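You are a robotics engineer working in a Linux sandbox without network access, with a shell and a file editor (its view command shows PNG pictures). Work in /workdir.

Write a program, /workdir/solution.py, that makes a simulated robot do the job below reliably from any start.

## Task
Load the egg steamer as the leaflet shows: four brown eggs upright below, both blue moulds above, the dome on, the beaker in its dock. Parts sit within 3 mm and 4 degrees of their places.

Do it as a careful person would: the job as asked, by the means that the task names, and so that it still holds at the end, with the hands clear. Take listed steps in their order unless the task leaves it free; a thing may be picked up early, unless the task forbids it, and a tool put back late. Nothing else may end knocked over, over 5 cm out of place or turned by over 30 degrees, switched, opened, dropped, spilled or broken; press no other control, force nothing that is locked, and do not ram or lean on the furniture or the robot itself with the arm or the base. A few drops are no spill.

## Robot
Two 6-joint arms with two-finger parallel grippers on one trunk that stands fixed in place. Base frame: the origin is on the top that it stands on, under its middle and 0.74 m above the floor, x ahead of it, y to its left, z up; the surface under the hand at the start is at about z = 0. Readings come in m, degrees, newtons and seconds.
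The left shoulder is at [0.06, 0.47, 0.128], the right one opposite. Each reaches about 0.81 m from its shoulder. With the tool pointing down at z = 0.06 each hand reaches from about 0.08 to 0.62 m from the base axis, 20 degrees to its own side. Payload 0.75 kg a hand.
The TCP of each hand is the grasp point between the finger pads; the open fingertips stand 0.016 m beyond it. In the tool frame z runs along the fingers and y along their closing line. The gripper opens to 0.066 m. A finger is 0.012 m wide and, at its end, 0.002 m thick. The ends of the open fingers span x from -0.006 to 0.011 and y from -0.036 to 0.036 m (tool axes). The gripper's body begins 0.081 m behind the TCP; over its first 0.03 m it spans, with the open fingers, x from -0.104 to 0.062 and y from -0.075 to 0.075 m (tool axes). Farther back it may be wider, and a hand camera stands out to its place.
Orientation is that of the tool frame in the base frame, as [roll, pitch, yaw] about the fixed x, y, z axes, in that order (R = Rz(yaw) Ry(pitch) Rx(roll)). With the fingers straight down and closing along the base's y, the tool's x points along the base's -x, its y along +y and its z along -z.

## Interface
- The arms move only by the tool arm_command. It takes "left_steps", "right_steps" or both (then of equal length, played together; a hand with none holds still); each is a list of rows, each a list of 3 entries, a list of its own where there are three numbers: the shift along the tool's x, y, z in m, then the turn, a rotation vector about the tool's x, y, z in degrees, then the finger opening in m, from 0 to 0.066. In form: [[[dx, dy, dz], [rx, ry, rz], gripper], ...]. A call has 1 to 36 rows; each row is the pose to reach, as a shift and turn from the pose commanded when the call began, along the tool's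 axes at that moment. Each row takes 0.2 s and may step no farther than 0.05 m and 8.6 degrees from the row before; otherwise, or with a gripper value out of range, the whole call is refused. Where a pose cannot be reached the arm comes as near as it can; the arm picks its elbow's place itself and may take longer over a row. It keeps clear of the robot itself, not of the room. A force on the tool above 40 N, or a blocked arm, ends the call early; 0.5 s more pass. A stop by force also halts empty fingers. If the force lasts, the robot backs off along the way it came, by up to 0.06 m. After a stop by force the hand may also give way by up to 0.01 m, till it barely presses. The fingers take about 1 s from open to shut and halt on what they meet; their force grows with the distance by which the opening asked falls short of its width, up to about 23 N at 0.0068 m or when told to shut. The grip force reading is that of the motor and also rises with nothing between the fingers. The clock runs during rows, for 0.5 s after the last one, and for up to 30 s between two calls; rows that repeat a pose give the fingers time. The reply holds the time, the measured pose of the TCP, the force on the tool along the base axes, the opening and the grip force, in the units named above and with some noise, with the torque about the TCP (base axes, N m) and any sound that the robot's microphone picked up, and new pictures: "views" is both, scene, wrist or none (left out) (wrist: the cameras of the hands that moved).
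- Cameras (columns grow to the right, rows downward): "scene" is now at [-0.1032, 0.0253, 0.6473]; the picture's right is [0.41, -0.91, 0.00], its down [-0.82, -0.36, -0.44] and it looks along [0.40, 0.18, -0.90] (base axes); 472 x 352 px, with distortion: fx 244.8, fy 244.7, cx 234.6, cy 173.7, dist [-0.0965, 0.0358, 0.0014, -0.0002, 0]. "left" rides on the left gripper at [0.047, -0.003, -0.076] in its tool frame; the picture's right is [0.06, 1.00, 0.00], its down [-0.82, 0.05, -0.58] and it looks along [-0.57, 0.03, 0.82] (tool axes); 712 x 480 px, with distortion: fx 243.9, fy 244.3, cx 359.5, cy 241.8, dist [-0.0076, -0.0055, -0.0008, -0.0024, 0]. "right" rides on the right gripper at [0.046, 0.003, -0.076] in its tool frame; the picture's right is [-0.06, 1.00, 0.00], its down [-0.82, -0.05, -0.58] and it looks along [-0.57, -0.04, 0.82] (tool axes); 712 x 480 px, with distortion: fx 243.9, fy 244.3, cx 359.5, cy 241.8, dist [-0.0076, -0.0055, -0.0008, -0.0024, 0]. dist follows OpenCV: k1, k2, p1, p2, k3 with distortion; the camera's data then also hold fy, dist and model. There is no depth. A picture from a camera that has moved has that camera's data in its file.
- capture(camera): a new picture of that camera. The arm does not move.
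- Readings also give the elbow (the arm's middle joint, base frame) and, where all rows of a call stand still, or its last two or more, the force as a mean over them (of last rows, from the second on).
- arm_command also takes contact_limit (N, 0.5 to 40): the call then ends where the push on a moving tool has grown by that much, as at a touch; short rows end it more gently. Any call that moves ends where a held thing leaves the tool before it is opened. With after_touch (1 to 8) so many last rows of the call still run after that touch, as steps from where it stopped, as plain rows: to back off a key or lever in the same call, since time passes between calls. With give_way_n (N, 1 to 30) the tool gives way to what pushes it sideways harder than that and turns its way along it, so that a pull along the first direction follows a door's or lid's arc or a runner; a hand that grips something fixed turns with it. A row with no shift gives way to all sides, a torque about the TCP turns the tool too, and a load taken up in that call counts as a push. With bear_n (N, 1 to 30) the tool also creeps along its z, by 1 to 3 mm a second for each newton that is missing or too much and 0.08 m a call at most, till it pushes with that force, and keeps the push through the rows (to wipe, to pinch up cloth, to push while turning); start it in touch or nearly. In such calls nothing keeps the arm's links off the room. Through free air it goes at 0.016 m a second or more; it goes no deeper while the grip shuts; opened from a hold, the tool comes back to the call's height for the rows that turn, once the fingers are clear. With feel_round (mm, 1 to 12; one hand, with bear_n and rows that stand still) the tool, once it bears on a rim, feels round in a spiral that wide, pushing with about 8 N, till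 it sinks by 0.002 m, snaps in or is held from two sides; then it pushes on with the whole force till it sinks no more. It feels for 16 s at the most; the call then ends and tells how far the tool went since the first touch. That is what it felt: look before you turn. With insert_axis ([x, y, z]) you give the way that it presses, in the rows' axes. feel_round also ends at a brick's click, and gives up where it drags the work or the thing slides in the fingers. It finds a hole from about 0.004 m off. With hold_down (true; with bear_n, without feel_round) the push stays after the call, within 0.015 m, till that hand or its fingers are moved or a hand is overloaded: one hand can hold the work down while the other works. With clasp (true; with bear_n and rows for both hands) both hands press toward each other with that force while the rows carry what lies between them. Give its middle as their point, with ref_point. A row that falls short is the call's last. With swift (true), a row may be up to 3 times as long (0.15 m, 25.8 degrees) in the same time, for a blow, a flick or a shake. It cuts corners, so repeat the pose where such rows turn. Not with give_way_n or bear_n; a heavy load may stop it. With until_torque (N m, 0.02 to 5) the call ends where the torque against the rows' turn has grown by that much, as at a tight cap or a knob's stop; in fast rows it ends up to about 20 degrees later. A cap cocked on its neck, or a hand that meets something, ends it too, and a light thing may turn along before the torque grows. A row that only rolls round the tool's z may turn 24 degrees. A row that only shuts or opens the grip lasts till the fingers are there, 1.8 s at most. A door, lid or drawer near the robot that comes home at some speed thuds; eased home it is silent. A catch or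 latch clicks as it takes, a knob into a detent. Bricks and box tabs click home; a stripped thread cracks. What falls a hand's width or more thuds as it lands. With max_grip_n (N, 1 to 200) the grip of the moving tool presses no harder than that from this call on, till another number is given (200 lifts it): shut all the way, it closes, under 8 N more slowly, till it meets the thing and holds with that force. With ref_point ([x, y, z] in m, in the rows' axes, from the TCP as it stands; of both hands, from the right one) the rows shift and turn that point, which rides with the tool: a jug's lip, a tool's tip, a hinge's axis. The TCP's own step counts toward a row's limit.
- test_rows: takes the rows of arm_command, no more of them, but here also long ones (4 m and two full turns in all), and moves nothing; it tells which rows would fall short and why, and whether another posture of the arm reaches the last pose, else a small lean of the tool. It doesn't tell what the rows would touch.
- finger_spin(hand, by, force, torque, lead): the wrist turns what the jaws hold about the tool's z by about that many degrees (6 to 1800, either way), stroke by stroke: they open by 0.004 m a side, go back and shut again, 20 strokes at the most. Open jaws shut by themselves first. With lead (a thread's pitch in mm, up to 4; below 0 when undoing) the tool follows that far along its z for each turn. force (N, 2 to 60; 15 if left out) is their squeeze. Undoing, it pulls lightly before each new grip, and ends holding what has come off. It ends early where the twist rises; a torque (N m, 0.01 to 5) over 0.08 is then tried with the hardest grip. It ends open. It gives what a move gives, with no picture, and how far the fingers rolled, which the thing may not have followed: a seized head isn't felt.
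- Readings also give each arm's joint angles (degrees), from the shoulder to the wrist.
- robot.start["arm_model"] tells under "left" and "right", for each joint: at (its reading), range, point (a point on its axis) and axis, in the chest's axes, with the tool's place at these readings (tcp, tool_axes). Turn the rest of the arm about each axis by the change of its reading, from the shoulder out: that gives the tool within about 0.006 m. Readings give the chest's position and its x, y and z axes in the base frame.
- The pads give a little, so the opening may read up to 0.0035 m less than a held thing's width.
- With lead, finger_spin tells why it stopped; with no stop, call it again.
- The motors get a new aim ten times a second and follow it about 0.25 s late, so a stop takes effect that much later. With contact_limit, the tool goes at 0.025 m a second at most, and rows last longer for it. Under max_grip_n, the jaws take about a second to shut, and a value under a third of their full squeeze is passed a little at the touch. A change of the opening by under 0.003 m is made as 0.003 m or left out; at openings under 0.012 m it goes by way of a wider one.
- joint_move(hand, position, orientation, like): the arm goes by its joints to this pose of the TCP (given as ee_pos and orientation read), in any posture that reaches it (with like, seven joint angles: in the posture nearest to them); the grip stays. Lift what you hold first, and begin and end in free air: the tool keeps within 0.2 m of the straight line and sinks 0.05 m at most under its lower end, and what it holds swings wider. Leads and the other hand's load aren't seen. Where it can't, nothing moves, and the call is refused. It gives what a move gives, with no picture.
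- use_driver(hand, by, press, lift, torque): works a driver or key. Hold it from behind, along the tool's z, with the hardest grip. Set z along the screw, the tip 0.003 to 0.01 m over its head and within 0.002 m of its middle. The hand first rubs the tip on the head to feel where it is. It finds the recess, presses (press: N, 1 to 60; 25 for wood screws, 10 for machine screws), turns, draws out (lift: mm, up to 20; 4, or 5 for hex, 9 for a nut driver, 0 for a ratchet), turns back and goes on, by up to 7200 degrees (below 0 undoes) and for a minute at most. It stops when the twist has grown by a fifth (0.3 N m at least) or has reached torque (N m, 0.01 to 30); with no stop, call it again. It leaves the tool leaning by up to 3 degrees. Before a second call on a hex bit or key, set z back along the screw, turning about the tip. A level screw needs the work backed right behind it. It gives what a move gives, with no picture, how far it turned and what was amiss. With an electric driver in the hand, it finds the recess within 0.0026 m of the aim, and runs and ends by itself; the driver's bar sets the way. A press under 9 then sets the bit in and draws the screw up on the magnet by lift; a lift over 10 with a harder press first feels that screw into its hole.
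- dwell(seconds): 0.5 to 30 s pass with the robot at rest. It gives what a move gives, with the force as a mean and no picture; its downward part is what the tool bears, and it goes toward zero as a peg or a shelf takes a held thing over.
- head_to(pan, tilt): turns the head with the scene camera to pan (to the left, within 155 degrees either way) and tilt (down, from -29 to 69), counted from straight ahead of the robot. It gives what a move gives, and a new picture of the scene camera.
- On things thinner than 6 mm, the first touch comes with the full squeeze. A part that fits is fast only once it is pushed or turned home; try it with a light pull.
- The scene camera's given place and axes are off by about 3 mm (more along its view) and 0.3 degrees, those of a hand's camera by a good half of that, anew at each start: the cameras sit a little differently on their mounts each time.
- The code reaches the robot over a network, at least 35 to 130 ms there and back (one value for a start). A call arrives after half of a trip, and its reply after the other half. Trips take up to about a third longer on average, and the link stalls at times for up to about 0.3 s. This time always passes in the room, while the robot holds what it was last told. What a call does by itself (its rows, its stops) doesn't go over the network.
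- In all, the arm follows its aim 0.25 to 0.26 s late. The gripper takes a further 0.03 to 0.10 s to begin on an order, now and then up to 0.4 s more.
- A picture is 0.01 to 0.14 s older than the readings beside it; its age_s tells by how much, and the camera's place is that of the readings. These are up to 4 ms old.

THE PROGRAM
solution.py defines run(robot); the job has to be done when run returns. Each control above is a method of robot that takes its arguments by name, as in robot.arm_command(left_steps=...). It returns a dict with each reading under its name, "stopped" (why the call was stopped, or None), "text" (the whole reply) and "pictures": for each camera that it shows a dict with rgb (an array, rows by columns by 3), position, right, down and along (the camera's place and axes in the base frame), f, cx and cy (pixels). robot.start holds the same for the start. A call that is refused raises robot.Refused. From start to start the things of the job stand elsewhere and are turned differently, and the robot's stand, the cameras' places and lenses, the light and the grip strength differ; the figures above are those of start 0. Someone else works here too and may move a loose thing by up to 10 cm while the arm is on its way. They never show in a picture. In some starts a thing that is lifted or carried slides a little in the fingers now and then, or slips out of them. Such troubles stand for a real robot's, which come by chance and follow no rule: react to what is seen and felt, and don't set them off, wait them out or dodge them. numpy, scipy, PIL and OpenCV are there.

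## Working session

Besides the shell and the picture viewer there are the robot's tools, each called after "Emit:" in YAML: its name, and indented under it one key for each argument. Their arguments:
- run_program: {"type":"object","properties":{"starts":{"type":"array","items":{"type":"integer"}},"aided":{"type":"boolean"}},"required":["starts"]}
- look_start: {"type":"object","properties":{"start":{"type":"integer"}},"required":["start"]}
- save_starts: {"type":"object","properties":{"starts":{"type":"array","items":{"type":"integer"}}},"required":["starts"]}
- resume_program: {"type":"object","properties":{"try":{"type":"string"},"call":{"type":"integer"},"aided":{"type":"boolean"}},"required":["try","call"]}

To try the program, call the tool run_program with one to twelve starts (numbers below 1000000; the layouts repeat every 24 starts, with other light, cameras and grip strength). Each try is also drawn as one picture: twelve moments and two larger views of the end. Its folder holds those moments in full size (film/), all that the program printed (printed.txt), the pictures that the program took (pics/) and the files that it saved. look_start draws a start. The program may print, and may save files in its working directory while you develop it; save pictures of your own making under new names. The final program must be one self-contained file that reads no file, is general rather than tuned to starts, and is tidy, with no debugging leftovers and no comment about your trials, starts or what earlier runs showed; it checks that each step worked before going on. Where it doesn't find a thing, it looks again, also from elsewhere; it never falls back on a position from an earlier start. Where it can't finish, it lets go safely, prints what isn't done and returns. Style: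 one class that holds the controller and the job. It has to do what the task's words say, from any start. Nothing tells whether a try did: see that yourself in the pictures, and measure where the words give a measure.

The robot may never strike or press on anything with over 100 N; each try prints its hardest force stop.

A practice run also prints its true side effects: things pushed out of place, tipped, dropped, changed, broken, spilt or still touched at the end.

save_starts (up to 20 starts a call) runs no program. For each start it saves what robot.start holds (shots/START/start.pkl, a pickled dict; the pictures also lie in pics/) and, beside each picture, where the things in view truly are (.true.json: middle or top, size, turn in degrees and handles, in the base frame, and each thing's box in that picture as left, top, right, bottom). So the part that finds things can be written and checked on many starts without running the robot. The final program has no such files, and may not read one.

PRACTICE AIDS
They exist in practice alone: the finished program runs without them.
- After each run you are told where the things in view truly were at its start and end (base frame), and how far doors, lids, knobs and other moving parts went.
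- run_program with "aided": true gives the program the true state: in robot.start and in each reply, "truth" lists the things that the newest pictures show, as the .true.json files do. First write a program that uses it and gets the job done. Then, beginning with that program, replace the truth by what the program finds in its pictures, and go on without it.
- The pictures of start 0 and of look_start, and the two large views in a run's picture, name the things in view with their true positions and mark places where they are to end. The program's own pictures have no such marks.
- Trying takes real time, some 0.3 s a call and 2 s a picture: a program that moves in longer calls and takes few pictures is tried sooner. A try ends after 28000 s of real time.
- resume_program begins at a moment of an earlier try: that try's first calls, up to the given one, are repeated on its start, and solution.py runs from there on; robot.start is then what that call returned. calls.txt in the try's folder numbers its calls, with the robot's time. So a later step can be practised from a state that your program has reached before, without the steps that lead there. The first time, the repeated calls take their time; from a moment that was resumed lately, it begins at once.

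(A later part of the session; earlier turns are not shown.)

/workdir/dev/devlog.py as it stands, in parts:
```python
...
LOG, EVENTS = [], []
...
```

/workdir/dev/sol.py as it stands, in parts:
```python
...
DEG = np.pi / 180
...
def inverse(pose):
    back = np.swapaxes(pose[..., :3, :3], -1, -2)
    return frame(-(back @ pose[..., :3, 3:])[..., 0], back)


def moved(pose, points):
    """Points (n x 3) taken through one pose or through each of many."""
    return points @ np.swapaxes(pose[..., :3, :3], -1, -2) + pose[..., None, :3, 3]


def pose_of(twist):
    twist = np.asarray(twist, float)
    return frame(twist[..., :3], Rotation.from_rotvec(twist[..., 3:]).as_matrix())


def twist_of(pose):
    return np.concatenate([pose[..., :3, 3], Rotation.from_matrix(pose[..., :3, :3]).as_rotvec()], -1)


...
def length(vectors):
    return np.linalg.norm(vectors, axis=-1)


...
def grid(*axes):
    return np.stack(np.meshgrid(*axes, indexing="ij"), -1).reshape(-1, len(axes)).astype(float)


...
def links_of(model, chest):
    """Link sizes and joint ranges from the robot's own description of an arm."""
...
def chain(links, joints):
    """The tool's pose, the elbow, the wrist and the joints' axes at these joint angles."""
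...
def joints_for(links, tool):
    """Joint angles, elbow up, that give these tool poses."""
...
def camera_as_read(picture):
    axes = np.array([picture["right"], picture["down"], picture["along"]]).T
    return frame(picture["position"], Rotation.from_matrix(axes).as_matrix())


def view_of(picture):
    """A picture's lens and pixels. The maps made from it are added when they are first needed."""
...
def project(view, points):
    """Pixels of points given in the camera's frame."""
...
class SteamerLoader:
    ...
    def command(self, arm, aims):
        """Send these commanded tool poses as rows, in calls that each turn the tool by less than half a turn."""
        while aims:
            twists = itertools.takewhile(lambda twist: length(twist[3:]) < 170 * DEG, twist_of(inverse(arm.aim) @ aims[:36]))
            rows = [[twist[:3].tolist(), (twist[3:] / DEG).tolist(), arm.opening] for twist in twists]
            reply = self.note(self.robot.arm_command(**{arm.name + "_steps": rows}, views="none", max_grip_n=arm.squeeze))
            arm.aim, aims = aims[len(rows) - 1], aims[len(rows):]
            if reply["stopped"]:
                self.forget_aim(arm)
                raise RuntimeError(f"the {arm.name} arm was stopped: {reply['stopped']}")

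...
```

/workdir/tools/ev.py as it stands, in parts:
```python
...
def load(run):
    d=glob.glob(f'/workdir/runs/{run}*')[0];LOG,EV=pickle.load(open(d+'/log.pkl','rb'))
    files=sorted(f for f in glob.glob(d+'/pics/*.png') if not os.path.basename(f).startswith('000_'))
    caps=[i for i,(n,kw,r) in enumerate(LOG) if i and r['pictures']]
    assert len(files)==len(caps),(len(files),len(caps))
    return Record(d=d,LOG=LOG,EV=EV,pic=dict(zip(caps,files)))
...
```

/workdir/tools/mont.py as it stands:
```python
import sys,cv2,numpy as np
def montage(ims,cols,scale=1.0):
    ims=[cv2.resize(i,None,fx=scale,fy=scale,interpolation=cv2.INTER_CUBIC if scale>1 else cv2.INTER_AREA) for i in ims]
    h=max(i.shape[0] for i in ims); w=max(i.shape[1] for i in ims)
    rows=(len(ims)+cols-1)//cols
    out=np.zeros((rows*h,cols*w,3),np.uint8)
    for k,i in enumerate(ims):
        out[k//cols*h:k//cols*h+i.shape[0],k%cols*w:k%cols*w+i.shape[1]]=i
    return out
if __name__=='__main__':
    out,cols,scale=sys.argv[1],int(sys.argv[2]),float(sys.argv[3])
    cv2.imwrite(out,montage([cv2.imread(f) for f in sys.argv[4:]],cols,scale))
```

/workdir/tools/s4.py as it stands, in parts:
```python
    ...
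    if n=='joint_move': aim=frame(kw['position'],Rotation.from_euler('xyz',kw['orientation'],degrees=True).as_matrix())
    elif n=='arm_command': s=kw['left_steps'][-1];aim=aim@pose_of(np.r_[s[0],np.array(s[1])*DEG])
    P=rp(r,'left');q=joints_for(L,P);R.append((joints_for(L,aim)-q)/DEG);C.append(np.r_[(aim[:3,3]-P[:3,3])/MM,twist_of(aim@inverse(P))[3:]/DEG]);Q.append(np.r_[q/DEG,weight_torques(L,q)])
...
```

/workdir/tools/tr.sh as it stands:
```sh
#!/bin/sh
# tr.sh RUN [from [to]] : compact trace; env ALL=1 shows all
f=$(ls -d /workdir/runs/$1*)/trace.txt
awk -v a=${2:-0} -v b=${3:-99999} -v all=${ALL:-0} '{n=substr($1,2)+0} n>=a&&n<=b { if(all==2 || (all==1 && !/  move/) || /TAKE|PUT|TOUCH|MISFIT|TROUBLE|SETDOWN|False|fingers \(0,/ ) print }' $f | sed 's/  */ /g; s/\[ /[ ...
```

```bash
cd /workdir && cd tools && python - <<'EOF'
from ev import *
for run in ('020_start4','020_start6'):
    R=load(run)
    for i,(n,kw,r) in enumerate(R.LOG):
        if r.get('stopped'): print(run,i,r['left_joint angles'],r['left_elbow'],r['left_ee_pos'],r['left_force'])
# least elbow x over all good calls by run
for d in sorted(glob.glob('/workdir/runs/0[12]*/log.pkl'))[-12:]:
    L=pickle.load(open(d,'rb'))[0]
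    try: E=np.array([r['left_elbow']+r['left_joint angles'][:2] for n,kw,r in L if 'left_elbow' in r and not r.get('stopped')]);print(d[14:24],E[E[:,0].argmin()].round(3).tolist())
    except Exception as e: pass
EOF
python - <<'EOF'
import cv2
im=cv2.imread('/workdir/runs/020_start4/film.png');print(im.shape)
import os;print(os.listdir('/workdir/runs/020_start4/film'))
EOF
```

```text
020_start4 11 [78.7, -27.5, 0.0, 141.7, 0.9, 68.8, -22.0] [0.0429, 0.5541, 0.4219] [0.092, 0.2956, 0.0989] [1.0, 0.2, -1.2]
020_start4 13 [79.9, -27.5, 0.0, 143.0, 1.0, 68.8, -23.4] [0.0451, 0.555, 0.422] [0.0866, 0.3022, 0.0933] [0.0, 2.3, -2.2]
020_start4 15 [79.2, -27.5, 0.0, 143.9, 2.0, 68.7, -13.4] [0.044, 0.554, 0.4218] [0.0844, 0.3062, 0.0895] [-1.0, 0.6, -1.7]
020_start4 17 [81.3, -27.6, 0.0, 145.0, 1.4, 68.1, -17.5] [0.047, 0.5549, 0.4212] [0.0798, 0.3103, 0.0845] [-1.3, 1.6, -2.2]
020_start4 21 [60.3, -27.6, 0.0, 148.4, 1.9, 61.5, 28.4] [0.0172, 0.5451, 0.4209] [0.1362, 0.3247, 0.0685] [-1.9, 1.1, -1.7]
020_start4 23 [60.3, -27.6, 0.0, 148.3, 1.8, 62.6, 30.6] [0.0172, 0.5451, 0.4209] [0.1346, 0.3283, 0.0691] [-0.5, 1.1, -0.4]
020_start4 25 [60.3, -27.6, 0.0, 147.9, 1.6, 63.8, 24.5] [0.0172, 0.5451, 0.4209] [0.1342, 0.3296, 0.0712] [1.8, -0.2, -1.2]
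020_start4 27 [60.4, -27.6, 0.0, 144.8, 1.6, 69.4, 24.4] [0.0172, 0.5451, 0.4209] [0.1335, 0.33, 0.086] [1.0, -1.4, 1.8]
020_start4 31 [88.5, -28.4, 0.0, 149.4, 1.8, 61.4, -27.0] [0.0579, 0.56, 0.42] [0.0585, 0.311, 0.0662] [0.6, 0.4, -0.4]
020_start4 33 [88.6, -28.4, 0.0, 146.2, 1.8, 66.9, -26.9] [0.0579, 0.56, 0.42] [0.0583, 0.3108, 0.0815] [-0.8, -1.7, 2.1]
020_start4 35 [88.6, -28.4, 0.0, 143.1, 1.5, 72.3, -27.0] [0.0579, 0.56, 0.42] [0.059, 0.3118, 0.097] [0.6, -2.4, 1.6]
020_start4 37 [88.6, -28.4, 0.0, 141.6, 1.6, 76.1, -26.1] [0.0579, 0.56, 0.42] [0.0581, 0.3167, 0.105] [-0.6, 1.3, -0.5]
020_start4 38 [88.7, -28.4, 0.0, 137.6, 1.6, 82.1, -26.2] [0.0579, 0.56, 0.42] [0.0577, 0.3161, 0.1257] [0.1, -0.3, 2.8]
020_start6 13 [60.0, -28.1, 0.0, 148.8, -1.4, 58.7, -25.9] [0.0159, 0.5469, 0.4209] [0.1489, 0.3238, 0.0678] [-0.7, 1.1, 0.6]
020_start6 17 [59.1, -28.3, 0.0, 148.3, -1.5, 58.9, -27.0] [0.0141, 0.5472, 0.4201] [0.1532, 0.3232, 0.0708] [-1.6, 0.8, -0.9]
020_start6 21 [60.1, -28.1, 0.0, 148.2, -1.8, 59.0, -25.7] [0.0161, 0.547, 0.421] [0.1514, 0.3221, 0.0704] [-0.1, 1.8, -1.1]
020_start6 23 [60.1, -28.1, 0.0, 148.6, -1.8, 60.0, -22.8] [0.0161, 0.547, 0.421] [0.1486, 0.3267, 0.0689] [1.1, 0.1, -1.8]
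020_start6 59 [60.9, -27.8, 0.0, 114.7, -1.2, 93.1, 58.0] [0.0169, 0.5462, 0.4209] [0.167, 0.2864, 0.2378] [1.1, 2.7, -1.5]
020_start6 85 [60.7, -27.9, 0.0, 114.6, -1.3, 93.2, 57.6] [0.017, 0.546, 0.4209] [0.1677, 0.2873, 0.2385] [1.3, 2.3, -2.7]
016_start0 [-0.049, 0.47, 0.414, 0.2, -32.1]
017_start0 [-0.111, 0.382, 0.366, -27.2, -50.2]
018_start0 [-0.046, 0.471, 0.415, 0.7, -31.4]
019_start1 [-0.045, 0.47, 0.415, 0.0, -31.3]
019_start2 [-0.048, 0.473, 0.414, 1.6, -31.8]
019_start3 [-0.047, 0.47, 0.415, 0.2, -31.7]
020_start1 [-0.049, 0.472, 0.414, 1.0, -32.1]
020_start3 [-0.046, 0.47, 0.415, 0.0, -31.5]
020_start4 [-0.043, 0.47, 0.416, 0.1, -30.8]
020_start6 [-0.061, 0.476, 0.409, 3.0, -34.7]
020_start7 [-0.043, 0.47, 0.416, -0.1, -30.8]
020_start8 [-0.113, 0.384, 0.365, -26.3, -50.4]
(1000, 1280, 3)
['01_9s.png', '06_59s.png', '10_76s.png', '03_38s.png', '08_66s.png', '11_81s.png', '04_45s.png', '05_50s.png', '00_0s.png', '09_74s.png', '02_31s.png', '07_61s.png']
```

View /workdir/runs/020_start4/film.png

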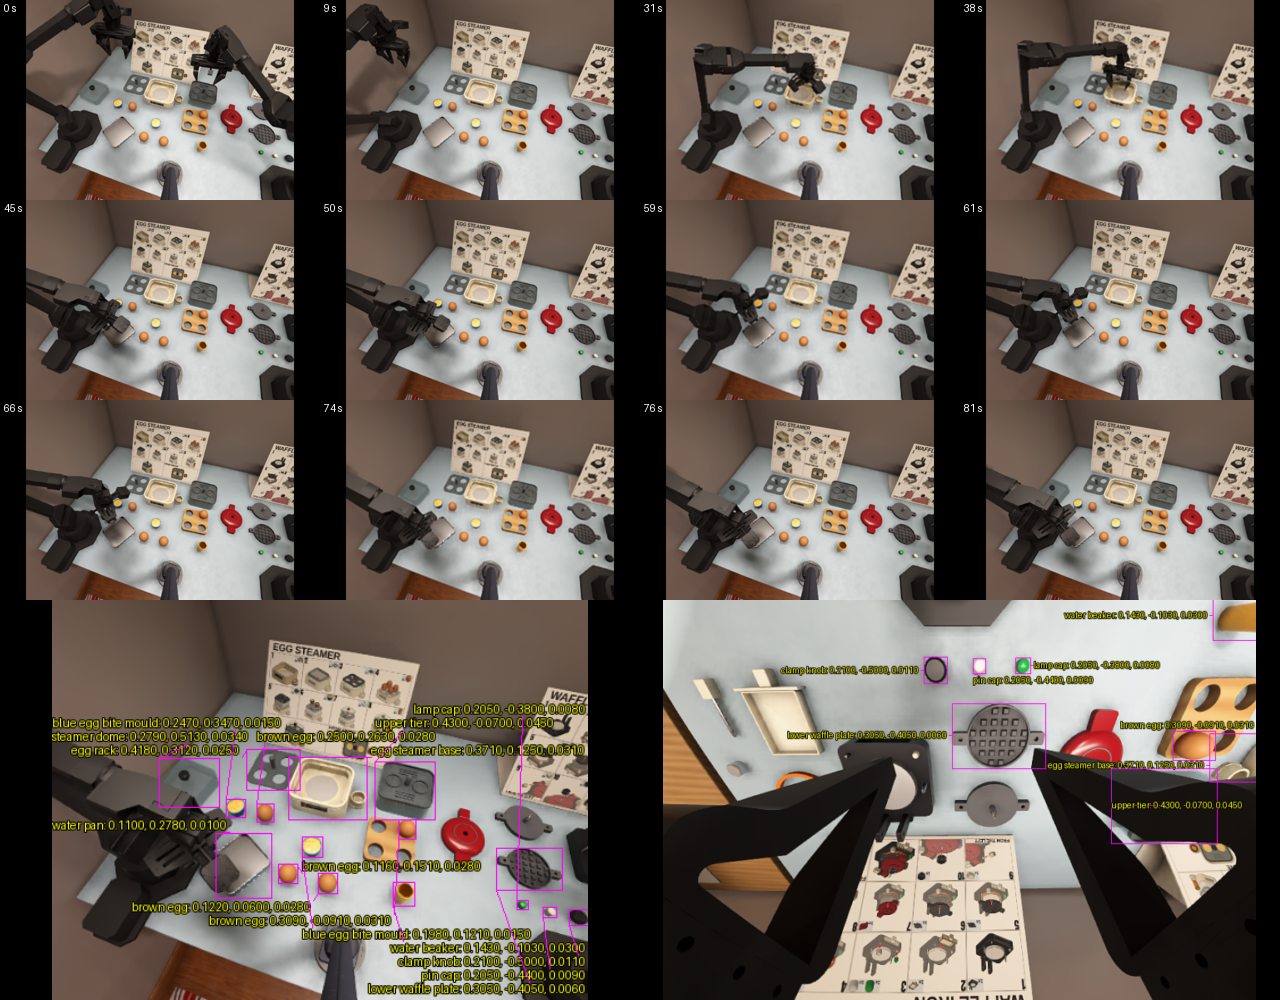

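```bash
cd /workdir/tools && python - <<'EOF'
from dv import *
ims=[]
for n in (0,4,6,13):
    st=pickle.load(open(f'/workdir/shots/{n}/start.pkl','rb'));p=st['pictures']['scene'];v=view_of(p);C=camera_as_read(p)
    xs=np.arange(.85,-.2,-.0035);ys=np.arange(.9,-.2,-.0035)
    G=grid(xs,ys,[0]);px=project(v,moved(inverse(C),G)).astype(np.float32).reshape(len(xs),len(ys),2)
    im=cv2.remap(p['rgb'],px,None,cv2.INTER_LINEAR)[:,:,::-1].copy()
    for y in (.6,.7,.8): i=int((.9-y)/.0035);im[::4,i]=(0,0,255)
    for x in (0,.6,.7): i=int((.85-x)/.0035);im[i,::4]=(0,0,255)
    ims.append(im)
cv2.imwrite('/workdir/v/a.png',np.hstack(ims))
for n in range(24):
    j=json.load(open(f'/workdir/shots/{n}/pics/000_right.true.json'));j=j if isinstance(j,list) else j['things']
    j2=json.load(open(f'/workdir/shots/{n}/pics/000_scene.true.json'));j2=j2 if isinstance(j2,list) else j2['things']
    print(n,[t['centre'][:2] for t in j if t['name']=='lower waffle plate'],[t['centre'][:2] for t in j2 if 'dome' in t['name']],end=' | ')
EOF
```

```text
0 [[0.305, -0.305]] [[0.266, 0.608]] | 1 [[0.305, -0.305]] [[0.241, 0.602]] | 2 [] [[0.387, 0.519]] | 3 [[0.305, -0.405]] [[0.426, 0.514]] | 4 [[0.305, -0.405]] [[0.279, 0.513]] | 5 [[0.305, -0.305]] [[0.295, 0.61]] | 6 [] [[0.35, 0.506]] | 7 [[0.305, -0.305]] [[0.31, 0.609]] | 8 [[0.305, -0.305]] [[0.357, 0.616]] | 9 [[0.305, -0.355]] [[0.249, 0.55]] | 10 [[0.305, -0.305]] [[0.299, 0.615]] | 11 [[0.305, -0.305]] [[0.335, 0.616]] | 12 [] [[0.399, 0.523]] | 13 [] [[0.383, 0.517]] | 14 [[0.305, -0.305]] [[0.295, 0.623]] | 15 [[0.305, -0.405]] [[0.351, 0.519]] | 16 [[0.305, -0.405]] [[0.452, 0.51]] | 17 [[0.305, -0.305]] [[0.266, 0.601]] | 18 [] [[0.235, 0.674]] | 19 [[0.305, -0.405]] [[0.426, 0.503]] | 20 [[0.305, -0.305]] [[0.268, 0.619]] | 21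 [] [[0.343, 0.533]] | 22 [[0.305, -0.355]] [[0.278, 0.555]] | 23 [] [[0.382, 0.515]] | 
```

View /workdir/v/a.png

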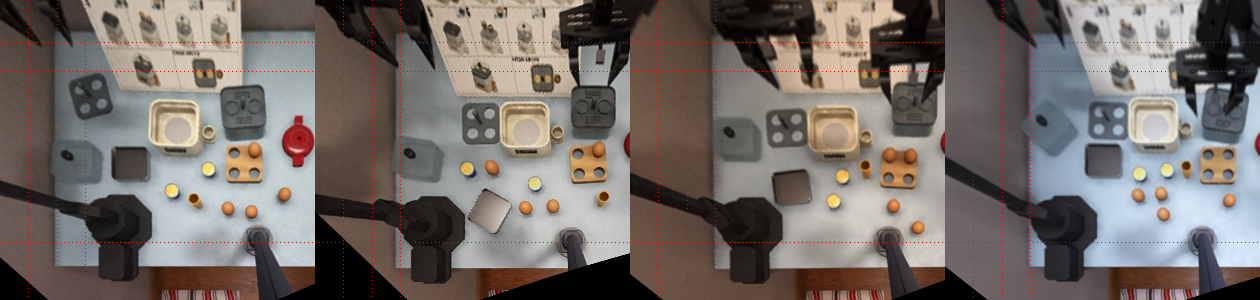

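```bash
cd /workdir && C=150 ALL=1 tools/tr.sh 020_start3 28 66 | grep -v "pan\|search"; echo; C=150 ALL=1 tools/tr.sh 020_start7 290 330 | grep -v "tier\|rack\|search"
```

```text
[28 t66] see l base True n76 m0.67 s2 [0.2 -0.2 0.5 0.2 -0.1 0.] 
[29 t68] fingers (0.0122,) gap 0.0122 0.0
[32 t72] see l base True n320 m0.74 s1 [0.3 -0.1 -0. -0.1 -0.1 -0.1] 
[33 t72] CHOOSE rack left 0.02 cpu 0.2
[35 t76] see l base True n24 m0.86 s2 [-1. 0.3 0.8 0.3 -0.2 0.1] 
[35 t76] see l rack True n171 m0.85 s4 [3.4 -2.7 -0.2 0.3 -0.2 0.3] | true [441. 338. 25.] tilt 0 est-true [-1.2 4. -0.]
[37 t78] see l base None n15 m0.71 s2 [-1.3 -0.1 1.1 -0. -0.3 0.] 
[37 t78] see l rack True n163 m0.86 s2 [0.4 0. 0.1 0.3 -0.2 0.1] | true [441. 338. 25.] tilt 0 est-true [-1. 4.1 -0.]
[37 t78] TAKE left rack [440. 342.2 -0.] joints [-18.6 16.5 103.8 0. 59.7 17.5] lean 0
[39 t81] fingers (0, 200) gap 0.0146 32.6
[41 t82] see l base None n14 m0.79 s3 [-1.1 0.2 1.3 -0. -0.4 0.] 
[41 t82] see l rack* True n124 m0.79 s0 [-0.3 0.4 -0.2 0.2 -0. 0.1] | true [440. 337. 55.] tilt 0 est-true [-0.5 4.5 0.1]
[41 t82] PUT left rack 0 0.0 effort 0.01 joints [-43.6 22.5 84.1 0.2 73.1 -10.7]
[43 t85] see l rack* True n124 m0.78 s0 [-0. -0. -0.1 -0. -0.1 -0.1] | true [442. 248. 116.] tilt 0 est-true [0.7 4.1 0.1]
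[43 t85] see l base True n157 m0.71 s2 [-0.3 -0.2 -0.8 -0.3 0. -0.1] 
[45 t87] see l base True n32 m0.80 s2 [0.4 -0.1 -0.4 -0. 0.2 -0.] 
[45 t87] see l rack* True n124 m0.84 s0 [-0.1 0. -0.1 -0.1 -0.1 -0.] | true [391. 149. 98.] tilt 1 est-true [0.7 3.2 1.2]
[50 t93] TOUCH 9.9
[51 t93] see l base True n87 m0.81 s0 [-0.2 0.1 0.1 -0.1 -0. 0.] 
[51 t93] see l rack* True n123 m0.77 s12 [-2.1 0.2 0.1 0.2 3.1 -0.2] | true [391. 151. 82.] tilt 3 est-true [1.5 2.8 0.8]
[51 t93] MISFIT rack* [0. 7.4 2.8 0.2] [1.2 -0. 7.4 -0.1 -2.8] | true [391. 151. 82.] tilt 3 est-true [1.5 2.8 0.8]
[53 t95] see l base True n32 m0.89 s1 [0.1 -0.1 -0.2 -0.1 0.1 0.1] 
[53 t95] see l rack* True n123 m0.81 s1 [-0.2 0.1 0.2 -0. 0.5 -0.1] | true [392. 150. 98.] tilt 1 est-true [0.7 3.5 0.5]
[56 t99] TOUCH 9.7
[57 t99] see l base True n81 m0.72 s1 [0.2 -0. 0.2 -0.1 -0.2 -0.] 
[57 t99] see l rack* True n125 m0.82 s17 n125 m0.82 s1 [2.6 0.5 0.3 0.8 -3.7 0.6] | true [391. 151. 82.] tilt 3 est-true [1.3 3.2 0.9]
[57 t99] MISFIT rack* [0.5 7.5 2.7 0.3] [-1.6 -0.2 7.6 -0.1 2.7] | true [391. 151. 82.] tilt 3 est-true [1.3 3.2 0.9]
[59 t100] see l base True n31 m0.94 s3 [0.4 0.1 -0.6 0.3 0. 0.1] 
[59 t100] see l rack* True n124 m0.77 s1 [0.1 -0.3 0.3 -0.6 -0.5 0.] | true [390. 151. 97.] tilt 1 est-true [1.5 3.4 0.8]
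[63 t105] TOUCH 9.3
[64 t105] see l base True n91 m0.77 s0 [0. -0. 0.1 0. -0. -0.1] 
[64 t105] see l rack* True n121 m0.75 s17 n121 m0.75 s1 [-2.6 0. 0.5 0.1 3.7 -0.3] | true [392. 149. 82.] tilt 4 est-true [0.6 3.4 0.4]
[64 t105] MISFIT rack* [1.4 7. 3.2 0.2] [2.8 0.3 7. -0. -3.2] | true [392. 149. 82.] tilt 4 est-true [0.6 3.4 0.4]
[66 t107] see l base None n16 m0.86 s0 [0. 0.1 0.1 -0. 0. 0.1] 
[66 t107] see l rack* True n122 m0.80 s2 [-0.3 0.2 0.4 -0.3 0.8 -0.2] | true [393. 151. 98.] tilt 1 est-true [0.8 3.5 0.8]

[290 t456] see l dome True n176 m0.67 s0 [-0.4 -0.5 -0.4 0.1 0.2 -0.] | true [406. 271. 144.] tilt 0 est-true [1.5 -1. -0.2]
[290 t456] MISFIT dome [0.5 0.6 0.2 0.] [-0.3 -0.2 0.6 0.2 -0.1] | true [406. 271. 144.] tilt 0 est-true [1.5 -1. -0.2]
[291 t456] CHOOSE beaker left 0.83 cpu 0.7
[293 t462] see l beaker True n88 m0.96 s1 [0.4 0.1 0.2 0. 0.4 -0.2] | true [129. 238. 30.] tilt 0 est-true [0. -0.6 -0.]
[295 t464] see l beaker True n88 m0.94 s1 [0.1 0. 0.2 0. 0.5 -0.3] | true [129. 238. 30.] tilt 0 est-true [0.1 -0.5 -0.]
[295 t464] TAKE left beaker [129.1 237.5 -0.] joints [-74.6 9.2 117.6 1.3 83.1 2.1] lean 30
[297 t469] fingers (0, 8) gap 0.0347 7.4
[299 t471] see l beaker* True n62 m0.92 s0 [-0. -0.6 0.1 0. 0.6 -0.] | true [130. 240. 60.] tilt 0 est-true [-0.1 -0.9 0.1]
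[299 t471] PUT left beaker 0 0.0 effort 0.15 joints [-51.2 38.4 68.3 21. 95.4 42.2]
[301 t475] see l base True n108 m0.83 s4 [-0.9 -1. 0.6 0. 0.5 -0.1] 
[303 t477] see l base True n52 m0.60 s6 n52 m0.63 s1 [0.2 -0.3 -0.9 -0.2 0.2 0.6] 
[303 t477] see l beaker* True n62 m0.87 s0 [-0.2 0.2 0.3 0.3 0.3 0.] | true [395. 172. 66.] tilt 1 est-true [0.2 -2.9 0.4]
[307 t482] TOUCH 25.0
[308 t482] see l base True n56 m0.53 s1 n56 m0.56 s0 [0.1 -0.3 -0.3 -0.2 0. 0.4] 
[308 t482] see l beaker* True n62 m0.89 s0 [-0.1 0.1 0.4 0.1 0.2 0.] | true [399. 169. 61.] tilt 1 est-true [-0.1 -2.3 -0.2]
[308 t482] MISFIT beaker* [1.8 22.7 0.7 0.] [0.6 2. 22.7 0.5 -0.4] | true [399. 169. 61.] tilt 1 est-true [-0.1 -2.3 -0.2]
[310 t483] see l base True n51 m0.60 s2 [0. 0. -0.1 0. 0.1 0.2] 
[310 t483] see l beaker* True n62 m0.88 s0 [-0. 0.1 0.2 0.1 0.1 0.] | true [399. 170. 76.] tilt 1 est-true [0.2 -2.7 0.6]
[314 t488] TOUCH 24.4
[315 t488] see l base True n55 m0.59 s2 n54 m0.61 s0 [0.2 -0.4 -0.1 -0.2 0.1 0.3] 
[315 t488] see l beaker* True n62 m0.88 s0 [-0. 0. 0.3 0.1 0. -0.] | true [397. 171. 60.] tilt 0 est-true [0.2 -2.8 0.2]
[315 t488] MISFIT beaker* [0.9 22.1 0.2 0.] [-0.9 -0.1 22.1 0.1 -0.1] | true [397. 171. 60.] tilt 0 est-true [0.2 -2.8 0.2]
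[317 t490] see l base True n51 m0.63 s2 [0.1 -0.1 -0.2 -0. 0.2 0.2] 
[317 t490] see l beaker* True n62 m0.90 s0 [0. 0. 0.1 0.1 0. -0.1] | true [398. 171. 74.] tilt 1 est-true [0. -2.7 0.2]
[322 t497] TOUCH 10.4
[323 t497] see l base True n58 m0.59 s0 n58 m0.59 s0 [0.1 -0.1 0.3 -0.1 -0.1 0.1] 
[323 t497] see l beaker* True n61 m0.90 s2 [-0.2 -1.7 0.6 -1.8 0.2 -0.1] | true [398. 171. 46.] tilt 2 est-true [-0.1 -2.7 0.1]
[323 t497] MISFIT beaker* [1.2 8. 1.3 0.] [-0.5 0.3 8. -0.4 -1.2] | true [398. 171. 46.] tilt 2 est-true [-0.1 -2.7 0.1]
[325 t499] see l base True n51 m0.62 s1 [0. -0.2 -0. -0.1 0.1 0.2] 
[325 t499] see l beaker* True n61 m0.87 s1 [0. -1. 0.3 -1.2 0. 0.] | true [398. 171. 73.] tilt 1 est-true [0.6 -2.5 -0.]
[328 t503] TOUCH 19.3
[329 t503] see l base True n55 m0.62 s0 [0.1 -0.2 -0. -0. 0. 0.] 
[329 t503] see l beaker* True n60 m0.88 s8 [2. 2.3 2.8 2.6 -2.1 -0.2] | true [397. 171. 57.] tilt 4 est-true [0.6 -2.6 -1.6]
[329 t503] MISFIT beaker* [1.2 17.3 2.2 0.] [-1.8 1.1 17.3 1.9 1.1] | true [397. 171. 57.] tilt 4 est-true [0.6 -2.6 -1.6]
```

```bash
cd /workdir/tools && python - <<'EOF'
from ev import *
R=load('020_start3')
for c in (45,51,57,64,70,76):
    if R.LOG[c][2].get('truth'): print(c,[(t['name'][-4:],t['centre'],t['size'],t['yaw'],t['tilt']) for t in R.LOG[c][2]['truth'] if t['name'] in('egg rack','egg steamer base')],R.LOG[c-1][2].get('left_force'))
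EOF
W=420 python ev.py 020_start3 45 51 57
```

```text
45 [('base', [0.39, 0.128, 0.031], [0.204, 0.146, 0.061], -94.0, 0), ('rack', [0.391, 0.149, 0.098], [0.142, 0.13, 0.05], -94.0, 1)] [1.0, -0.2, 1.2]
51 [('base', [0.39, 0.128, 0.031], [0.204, 0.146, 0.061], -94.0, 0), ('rack', [0.391, 0.151, 0.082], [0.142, 0.13, 0.05], -94.0, 3)] [-1.8, 2.3, 6.7]
57 [('base', [0.39, 0.128, 0.031], [0.204, 0.146, 0.061], -94.0, 0), ('rack', [0.391, 0.151, 0.082], [0.142, 0.13, 0.05], -93.0, 3)] [1.7, -2.3, 5.4]
64 [('base', [0.39, 0.128, 0.031], [0.204, 0.146, 0.061], -94.0, 0), ('rack', [0.392, 0.149, 0.082], [0.142, 0.13, 0.05], -94.0, 4)] [-3.2, 4.9, 8.9]
70 [('base', [0.39, 0.128, 0.031], [0.204, 0.146, 0.061], -94.0, 0), ('rack', [0.391, 0.149, 0.096], [0.142, 0.13, 0.05], -94.0, 1)] None
76 [('base', [0.39, 0.128, 0.031], [0.204, 0.146, 0.061], -94.0, 0), ('rack', [0.392, 0.151, 0.081], [0.142, 0.13, 0.05], -94.0, 4)] [0.6, 0.1, 14.5]
```

View /workdir/v/a.png

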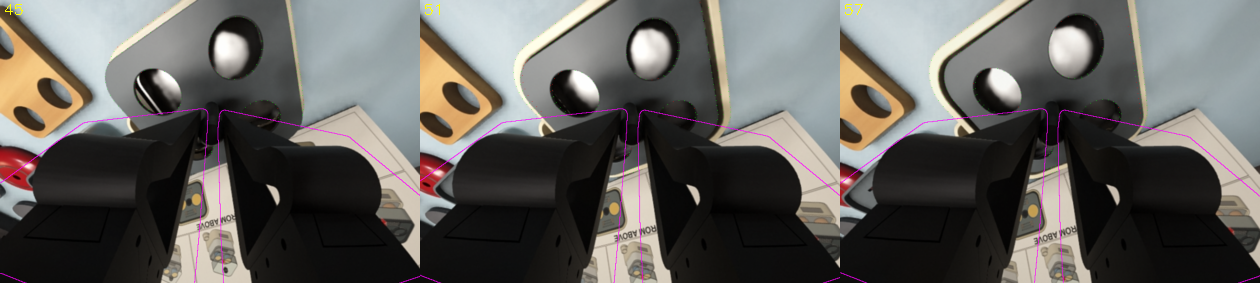

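```bash
cd /workdir && C=130 ALL=2 tools/tr.sh 020_start7 304 329 | grep move; cd tools; python - <<'EOF'
from ev import *
R=load('020_start7')
print(os.listdir(R.d+'/film'))
a=cv2.imread(R.pic[308]);b=cv2.imread(R.pic[323])
f=cv2.imread(R.d+'/film.png')[600:,:640]
cv2.imwrite('/workdir/v/a.png',np.hstack([cv2.resize(a,(593,400)),f]))
EOF
```

```text
[304 t478] move l [396.7 164.9 90.5] miss [0.5 -0.9 2.6] [-0.1 -0.2 -0.] F [2.2, -2.6, 2.2]
[305 t479] move l [396.7 164.9 90.5] miss [0.7 -0.9 1.8] [-0.2 -0.2 -0.] F [2.6, -3.1, 1.8]
[306 t480] move l [396.7 164.9 90.5] miss [0.1 -0.2 0.2] [-0. -0.2 -0.1] F [2.4, -4.0, 1.1]
[307 t482] move l [396.7 164.9 85.2] miss [1.3 -1.2 4.8] [-0.5 -0.5 -0.1] F [1.2, -1.0, 1.2]
[309 t483] move l [396.7 165. 99.5] miss [1.2 -0.7 6.1] [-0.3 -0.6 -0.] F [1.1, -0.6, -3.2]
[311 t485] move l [396.7 165. 90.5] miss [1.7 -1.6 4.8] [-0.4 -0.5 -0.3] F [1.2, -1.0, 1.3]
[312 t486] move l [396.7 165. 90.5] miss [1.1 -1. 2.7] [-0.1 -0.2 -0.2] F [-1.0, 0.2, 1.5]
[313 t487] move l [396.7 165. 90.5] miss [0.8 -0.6 2.2] [-0.1 -0.3 0.] F [2.7, -1.6, 0.3]
[314 t488] move l [396.7 165. 87.1] miss [-0.3 0.1 2.3] [-0. -0.1 0.] F [1.6, -2.0, 1.3]
[316 t490] move l [396.7 165. 99.4] miss [0.5 0.3 3.7] [0. -0.2 0.1] F [1.1, 0.6, -4.3]
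[318 t492] move l [397.8 166.1 90.4] miss [0. -0.5 0.9] [-0.1 -0.2 -0.3] F [0.2, -0.8, 2.6]
[319 t493] move l [397.8 166.1 85.9] miss [0.4 -0.2 0.8] [-0.2 -0.1 -0.4] F [-0.4, -1.2, 2.3]
[320 t494] move l [397.8 166.1 81.2] miss [-0. -0.7 0.8] [-0.1 0.1 -0.4] F [-0.5, -0.3, 2.9]
[321 t496] move l [397.8 166.1 76.4] miss [-0.3 -0.5 1.8] [-0.2 0. -0.1] F [-0.3, -1.6, 2.0]
[322 t497] move l [397.8 166.1 72.7] miss [-0.2 -0.5 2.6] [-0.1 0. -0.2] F [-0.5, -1.1, 1.8]
[324 t499] move l [396.7 165.1 99.4] miss [1.3 0.9 2.5] [-0.3 0.1 0.3] F [-0.2, 0.6, -2.7]
[326 t501] move l [398.3 167.1 90.4] miss [0.3 -0.5 0.2] [-0.1 -0.1 0.1] F [0.4, 0.4, 1.6]
[327 t502] move l [398.3 167.1 85.1] miss [0.1 -1. 2.1] [-0.1 -0.2 -0.2] F [0.3, -2.7, 5.0]
[328 t503] move l [398.3 167.1 81.7] miss [-2.6 -2.2 2.5] [0. -0.2 -0.4] F [0.1, -3.4, 5.9]
['05_170s.png', '07_299s.png', '03_91s.png', '02_70s.png', '10_482s.png', '00_0s.png', '06_233s.png', '01_37s.png', '04_125s.png', '11_522s.png', '08_385s.png', '09_418s.png']
```

View /workdir/v/a.png

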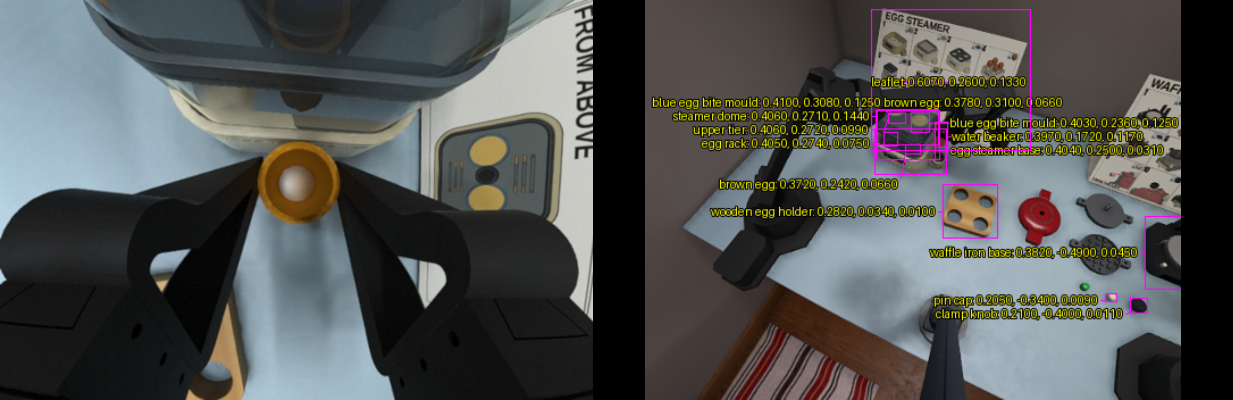

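```bash
cd /workdir/tools && cat > jl.py <<'EOF'
"""jl.py RUN from to : joint-level servo log"""
from ev import *
np.set_printoptions(precision=2,suppress=True,linewidth=200)
def jac(links,q):
    T=chain(links,q+1e-5*np.vstack([np.zeros(6),np.eye(6)])).tool
    return np.c_[(T[1:,:3,3]-T[0,:3,3]),twist_of(T[1:]@inverse(T[0]))[:,3:]].T/1e-5
def links_for(R,a):
    st=R.LOG[0][2];return links_of(st['arm_model'][a],np.array(st['chest position']))
if __name__=='__main__':
  R=load(sys.argv[1])
  for e in R.EV:
    if e['ev']=='move' and int(sys.argv[2])<=e['call']<=int(sys.argv[3]):
        a=e['arm'];L=links_for(R,a);r=R.LOG[e['call']][2];q=e['joints']
        tau=-jac(L,q).T@np.r_[r[a+'_force'],r[a+'_torque']]
        print(e['call'],'want',((e['want']-e['before'][0])/DEG)[[0,1,2,4]],'got',((q-e['before'][0])/DEG)[[0,1,2,4]],'aim-q',((joints_for(L,e['aim'])-q)/DEG)[[0,1,2,4]],'tau',tau[[0,1,2,4]])
  print(e['before'][2]/DEG)
EOF
python jl.py 020_start7 298 322
```

```text
298 want [-0.   -3.32 -2.29  5.63] got [ 0.05 -3.63 -1.9   5.42] aim-q [-0.05 -1.03 -1.06  0.52] tau [ 0.07 -0.78 -0.26  0.67]
300 want [ 20.05  41.51 -73.48  24.24] got [ 20.16  41.67 -73.79  24.2 ] aim-q [-0.03 -0.44 -0.68  0.38] tau [-0.52 -1.29 -2.45 -1.84]
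302 want [  2.95 -10.29  21.7  -11.29] got [  2.85  -9.76  22.38 -11.76] aim-q [ 0.05 -0.3  -0.04 -0.09] tau [0.02 0.31 0.97 0.6 ]
304 want [ 0.02  0.31  0.33 -1.22] got [-0.04  0.21 -0.05 -1.  ] aim-q [ 0.05 -0.25  0.31 -0.2 ] tau [0.17 0.97 1.17 0.34]
305 want [ 0.06  0.09  0.38 -0.22] got [ 0.04  0.01  0.1  -0.19] aim-q [ 0.02 -0.22  0.22 -0.1 ] tau [0.2  0.82 1.24 0.49]
306 want [ 0.02  0.08  0.28 -0.03] got [-0.03  0.02  0.35 -0.15] aim-q [ 0.05 -0.27 -0.06  0.22] tau [0.59 0.53 1.23 0.65]
307 want [ 0.05  0.35  0.46 -0.63] got [ 0.04 -0.01  0.02 -0.52] aim-q [ 0.01  0.06  0.43 -0.21] tau [-0.1   0.43  0.47  0.02]
309 want [-0.06 -0.18 -1.36  2.13] got [-0.12 -0.62 -1.85  2.44] aim-q [ 0.02 -1.76 -0.56  0.08] tau [-0.13 -1.28 -0.32  0.57]
311 want [-0.06  1.06  1.24 -1.5 ] got [-0.09  0.79  0.67 -1.37] aim-q [-0.02 -0.12  0.39 -0.21] tau [-0.02  0.48  0.5   0.05]
312 want [ 0.03  0.28  0.57 -0.13] got [-0.02  0.24  0.09  0.09] aim-q [ 0.04 -0.28  0.45 -0.29] tau [ 0.28  0.76  0.26 -0.14]
313 want [ 0.04  0.04  0.49 -0.22] got [ 0.02 -0.06  0.2  -0.1 ] aim-q [ 0.02 -1.02  0.2  -0.16] tau [-0.22  0.29  0.82  0.6 ]
314 want [ 0.03  0.28  0.62 -0.59] got [-0.03  0.03  0.61 -0.41] aim-q [ 0.05 -0.06 -0.01 -0.27] tau [0.15 0.53 0.76 0.22]
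316 want [-0.06 -0.16 -1.6   1.84] got [-0.05 -0.4  -1.88  2.22] aim-q [-0.02 -1.8  -0.66  0.04] tau [-0.47 -1.79 -0.77  0.52]
318 want [ 0.11  0.95  0.92 -1.51] got [ 0.01  0.78  1.01 -1.67] aim-q [ 0.16 -0.18 -0.1   0.03] tau [ 0.17  1.03  0.6  -0.22]
319 want [ 0.11  0.41  0.36 -0.5 ] got [ 0.08  0.2   0.54 -0.79] aim-q [ 0.08 -0.09 -0.19  0.2 ] tau [ 0.54  0.96  0.58 -0.14]
320 want [ 0.03  0.48  0.28 -0.39] got [-0.01  0.4   0.22 -0.43] aim-q [ 0.04 -0.23  0.04 -0.04] tau [ 0.21  1.14  0.45 -0.4 ]
321 want [ 0.04  0.36  0.49 -0.62] got [ 0.02  0.19  0.39 -0.48] aim-q [ 0.03 -0.14  0.09 -0.22] tau [ 0.6   0.81  0.56 -0.1 ]
322 want [ 0.03  0.4   0.43 -0.66] got [-0.03  0.22  0.22 -0.36] aim-q [ 0.06 -0.13  0.19 -0.38] tau [ 0.46  0.67  0.36 -0.21]Traceback (most recent call last):
  File "/workdir/tools/jl.py", line 16, in <module>
    print(e['before'][2]/DEG)
          ~^^^^^^^^^^
KeyError: 'before'
```

```bash
cd /workdir/tools && cat > ms.py <<'EOF'
"""ms.py RUNS : servo miss statistics"""
from ev import *
np.set_printoptions(precision=2,suppress=True,linewidth=200)
for run in sys.argv[1:]:
  for d in sorted(glob.glob(f'/workdir/runs/{run}*')):
    LOG,EV=pickle.load(open(d+'/log.pkl','rb'));M=[e for e in EV if e['ev']=='move'];G={'travel':[],'glide':[],'down1':[],'rise':[]}
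    for p,e in zip(M,M[1:]):
        if LOG[e['call']][2].get('stopped'): continue
        m=(e['got']-e['goal'])[:3,3]*1e3;a=e['a']
        k='travel' if not a else 'rise' if a[0]==.015 else 'glide' if a[0]==.012 else 'down1' if p['a'][:1]==(.012,) else None
        if k: G[k].append([length(m[:2]),m[2]])
    print(d[14:24],*[f"{k} n{len(v)} xy {np.sqrt(np.mean(np.array(v)[:,0]**2)):.1f} z {np.mean(np.array(v)[:,1]):+.1f}±{np.std(np.array(v)[:,1]):.1f} |" for k,v in G.items() if v])
EOF
python ms.py 018 019 020
```

```text
018_start0 travel n70 xy 1.2 z -0.1±1.1 | glide n49 xy 0.9 z +0.1±0.7 | down1 n20 xy 0.7 z +0.3±1.0 | rise n26 xy 0.7 z +0.0±0.7 |
019_start1 travel n9 xy 0.9 z -0.3±1.3 | glide n19 xy 1.0 z -0.2±1.0 | down1 n6 xy 0.9 z +2.1±1.0 | rise n3 xy 1.0 z -0.5±0.8 |
019_start2 travel n70 xy 1.5 z +0.1±1.3 | glide n45 xy 1.2 z -0.1±1.0 | down1 n15 xy 0.9 z -0.2±1.0 | rise n24 xy 1.5 z -0.7±1.4 |
019_start3 travel n33 xy 1.5 z -0.2±1.1 | glide n2 xy 0.7 z -0.1±0.4 | down1 n1 xy 0.5 z -0.2±0.0 | rise n3 xy 1.2 z -0.8±0.8 |
020_start1 travel n73 xy 1.1 z +0.0±1.0 | glide n33 xy 0.8 z -0.1±0.8 | down1 n13 xy 0.6 z -0.1±1.0 | rise n24 xy 0.9 z +0.1±0.7 |
020_start3 travel n14 xy 1.7 z -0.1±1.0 | glide n19 xy 1.0 z -0.0±0.6 | down1 n7 xy 0.9 z +1.8±1.1 | rise n5 xy 0.8 z -0.6±0.5 |
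020_start4 travel n7 xy 2.9 z -0.9±2.2 |
020_start6 travel n44 xy 3.3 z -0.0±1.3 | glide n5 xy 1.6 z +0.2±1.6 | down1 n1 xy 0.3 z +1.1±0.0 | rise n3 xy 1.3 z -0.5±0.9 |
020_start7 travel n72 xy 1.5 z +0.0±1.6 | glide n59 xy 1.2 z +0.6±1.7 | down1 n20 xy 1.0 z +0.9±1.6 | rise n26 xy 1.1 z +0.1±1.2 |
020_start8 travel n157 xy 0.9 z +0.0±0.9 | glide n22 xy 0.8 z -0.0±0.8 | down1 n9 xy 0.8 z +0.5±1.0 | rise n12 xy 0.6 z -0.1±0.4 |
```

```bash
cd /workdir/tools && python - <<'EOF'
from jl import *
import re,collections
C=collections.Counter()
for d in sorted(glob.glob('/workdir/runs/02*/log.pkl')):
    for i,(n,kw,r) in enumerate(pickle.load(open(d,'rb'))[0]):
        if n=='arm_command':
            for l in r['text'].split('\n'):
                if not re.match(r'(t:|left_|right_|chest|head pan|left joints allow|right joints allow|truth)',l): C[re.sub(r'[-\d.]+','#',l)[:150]]+=1
print(*C.most_common(12),sep='\n')
R=load('020_start7');L=links_for(R,'left');prev=None
for e in R.EV:
    if e['ev']=='move' and 292<=e['call']<=312:
        rows=R.LOG[e['call']][1]['left_steps'];r=rows[-1];cmd=e['before'][1]@pose_of(np.r_[r[0],np.array(r[1])*DEG])
        print(e['call'],len(rows),'q',(e['joints']/DEG).round(0),'cmd-q',((joints_for(L,cmd)-e['joints'])/DEG)[[1,2,4]],'KF',((joints_for(L,e['aim'])-joints_for(L,cmd))/DEG)[[1,2,4]],'sag',(e['before'][2][0]/DEG)[[1,2,4]],'fr',(e['before'][2][1]/DEG)[[1,2,4]])
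EOF
```

```text
('stops so far: #', 76)
('hardest press of base, trunk or arm so far: # N', 75)
('the left upper arm leant on something, up to # N', 23)
('stopped in row # (left hand): the arm was blocked (upper arm on something outside); the commanded pose is now the measured one', 19)
('stopped in row # (left hand): the held thing left the tool; the commanded pose is now the measured one', 1)
292 17 q [-74.   4. 113.   1.  92.   2.] cmd-q [-0.25  0.54 -0.3 ] KF [ 0.08 -0.19  0.08] sag [0.11 0.1  0.33] fr [0.24 0.21 0.19]
294 2 q [-74.   5. 114.   1.  92.   2.] cmd-q [-0.17  0.26 -0.29] KF [ 0.02 -0.05  0.04] sag [0.11 0.1  0.34] fr [0.24 0.21 0.19]
296 6 q [-74.   9. 118.   1.  84.   2.] cmd-q [-0.08 -0.08 -0.08] KF [-0.    0.03 -0.  ] sag [0.11 0.1  0.33] fr [0.24 0.22 0.19]
298 4 q [-74.   6. 116.   1.  89.   2.] cmd-q [-0.97 -1.15  0.56] KF [-0.07  0.09 -0.04] sag [0.11 0.1  0.32] fr [0.24 0.21 0.19]
300 14 q [-54.  47.  42.  21. 113.  46.] cmd-q [-0.5  -0.57  0.35] KF [ 0.06 -0.11  0.03] sag [0.11 0.1  0.33] fr [0.24 0.22 0.19]
302 4 q [-51.  37.  66.  21. 101.  44.] cmd-q [-0.83 -0.69  0.38] KF [ 0.52  0.65 -0.47] sag [0.11 0.1  0.34] fr [0.24 0.22 0.2 ]
304 2 q [-51.  37.  66.  21. 100.  43.] cmd-q [-0.21  0.37 -0.32] KF [-0.05 -0.07  0.11] sag [0.11 0.1  0.34] fr [0.24 0.22 0.2 ]
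305 2 q [-51.  37.  66.  21.  99.  43.] cmd-q [-0.22  0.27 -0.12] KF [-0.   -0.05  0.03] sag [0.11 0.1  0.34] fr [0.24 0.22 0.2 ]
306 2 q [-51.  37.  66.  21.  99.  43.] cmd-q [-0.24 -0.08  0.24] KF [-0.03  0.02 -0.02] sag [0.11 0.1  0.34] fr [0.24 0.22 0.2 ]
307 3 q [-51.  37.  66.  21.  99.  43.] cmd-q [ 0.06  0.43 -0.21] KF [-0.  0.  0.] sag [0.11 0.1  0.34] fr [0.24 0.22 0.2 ]
309 3 q [-51.  36.  65.  21. 101.  44.] cmd-q [-1.58 -0.37  0.01] KF [-0.18 -0.18  0.07] sag [0.11 0.1  0.34] fr [0.24 0.22 0.2 ]
311 3 q [-51.  36.  66.  21.  99.  44.] cmd-q [-0.03  0.56 -0.22] KF [-0.09 -0.17  0.01] sag [0.11 0.1  0.34] fr [0.27 0.21 0.19]
312 2 q [-51.  37.  66.  21.  99.  44.] cmd-q [-0.27  0.47 -0.31] KF [-0.01 -0.02  0.02] sag [0.11 0.1  0.34] fr [0.26 0.22 0.19]
```

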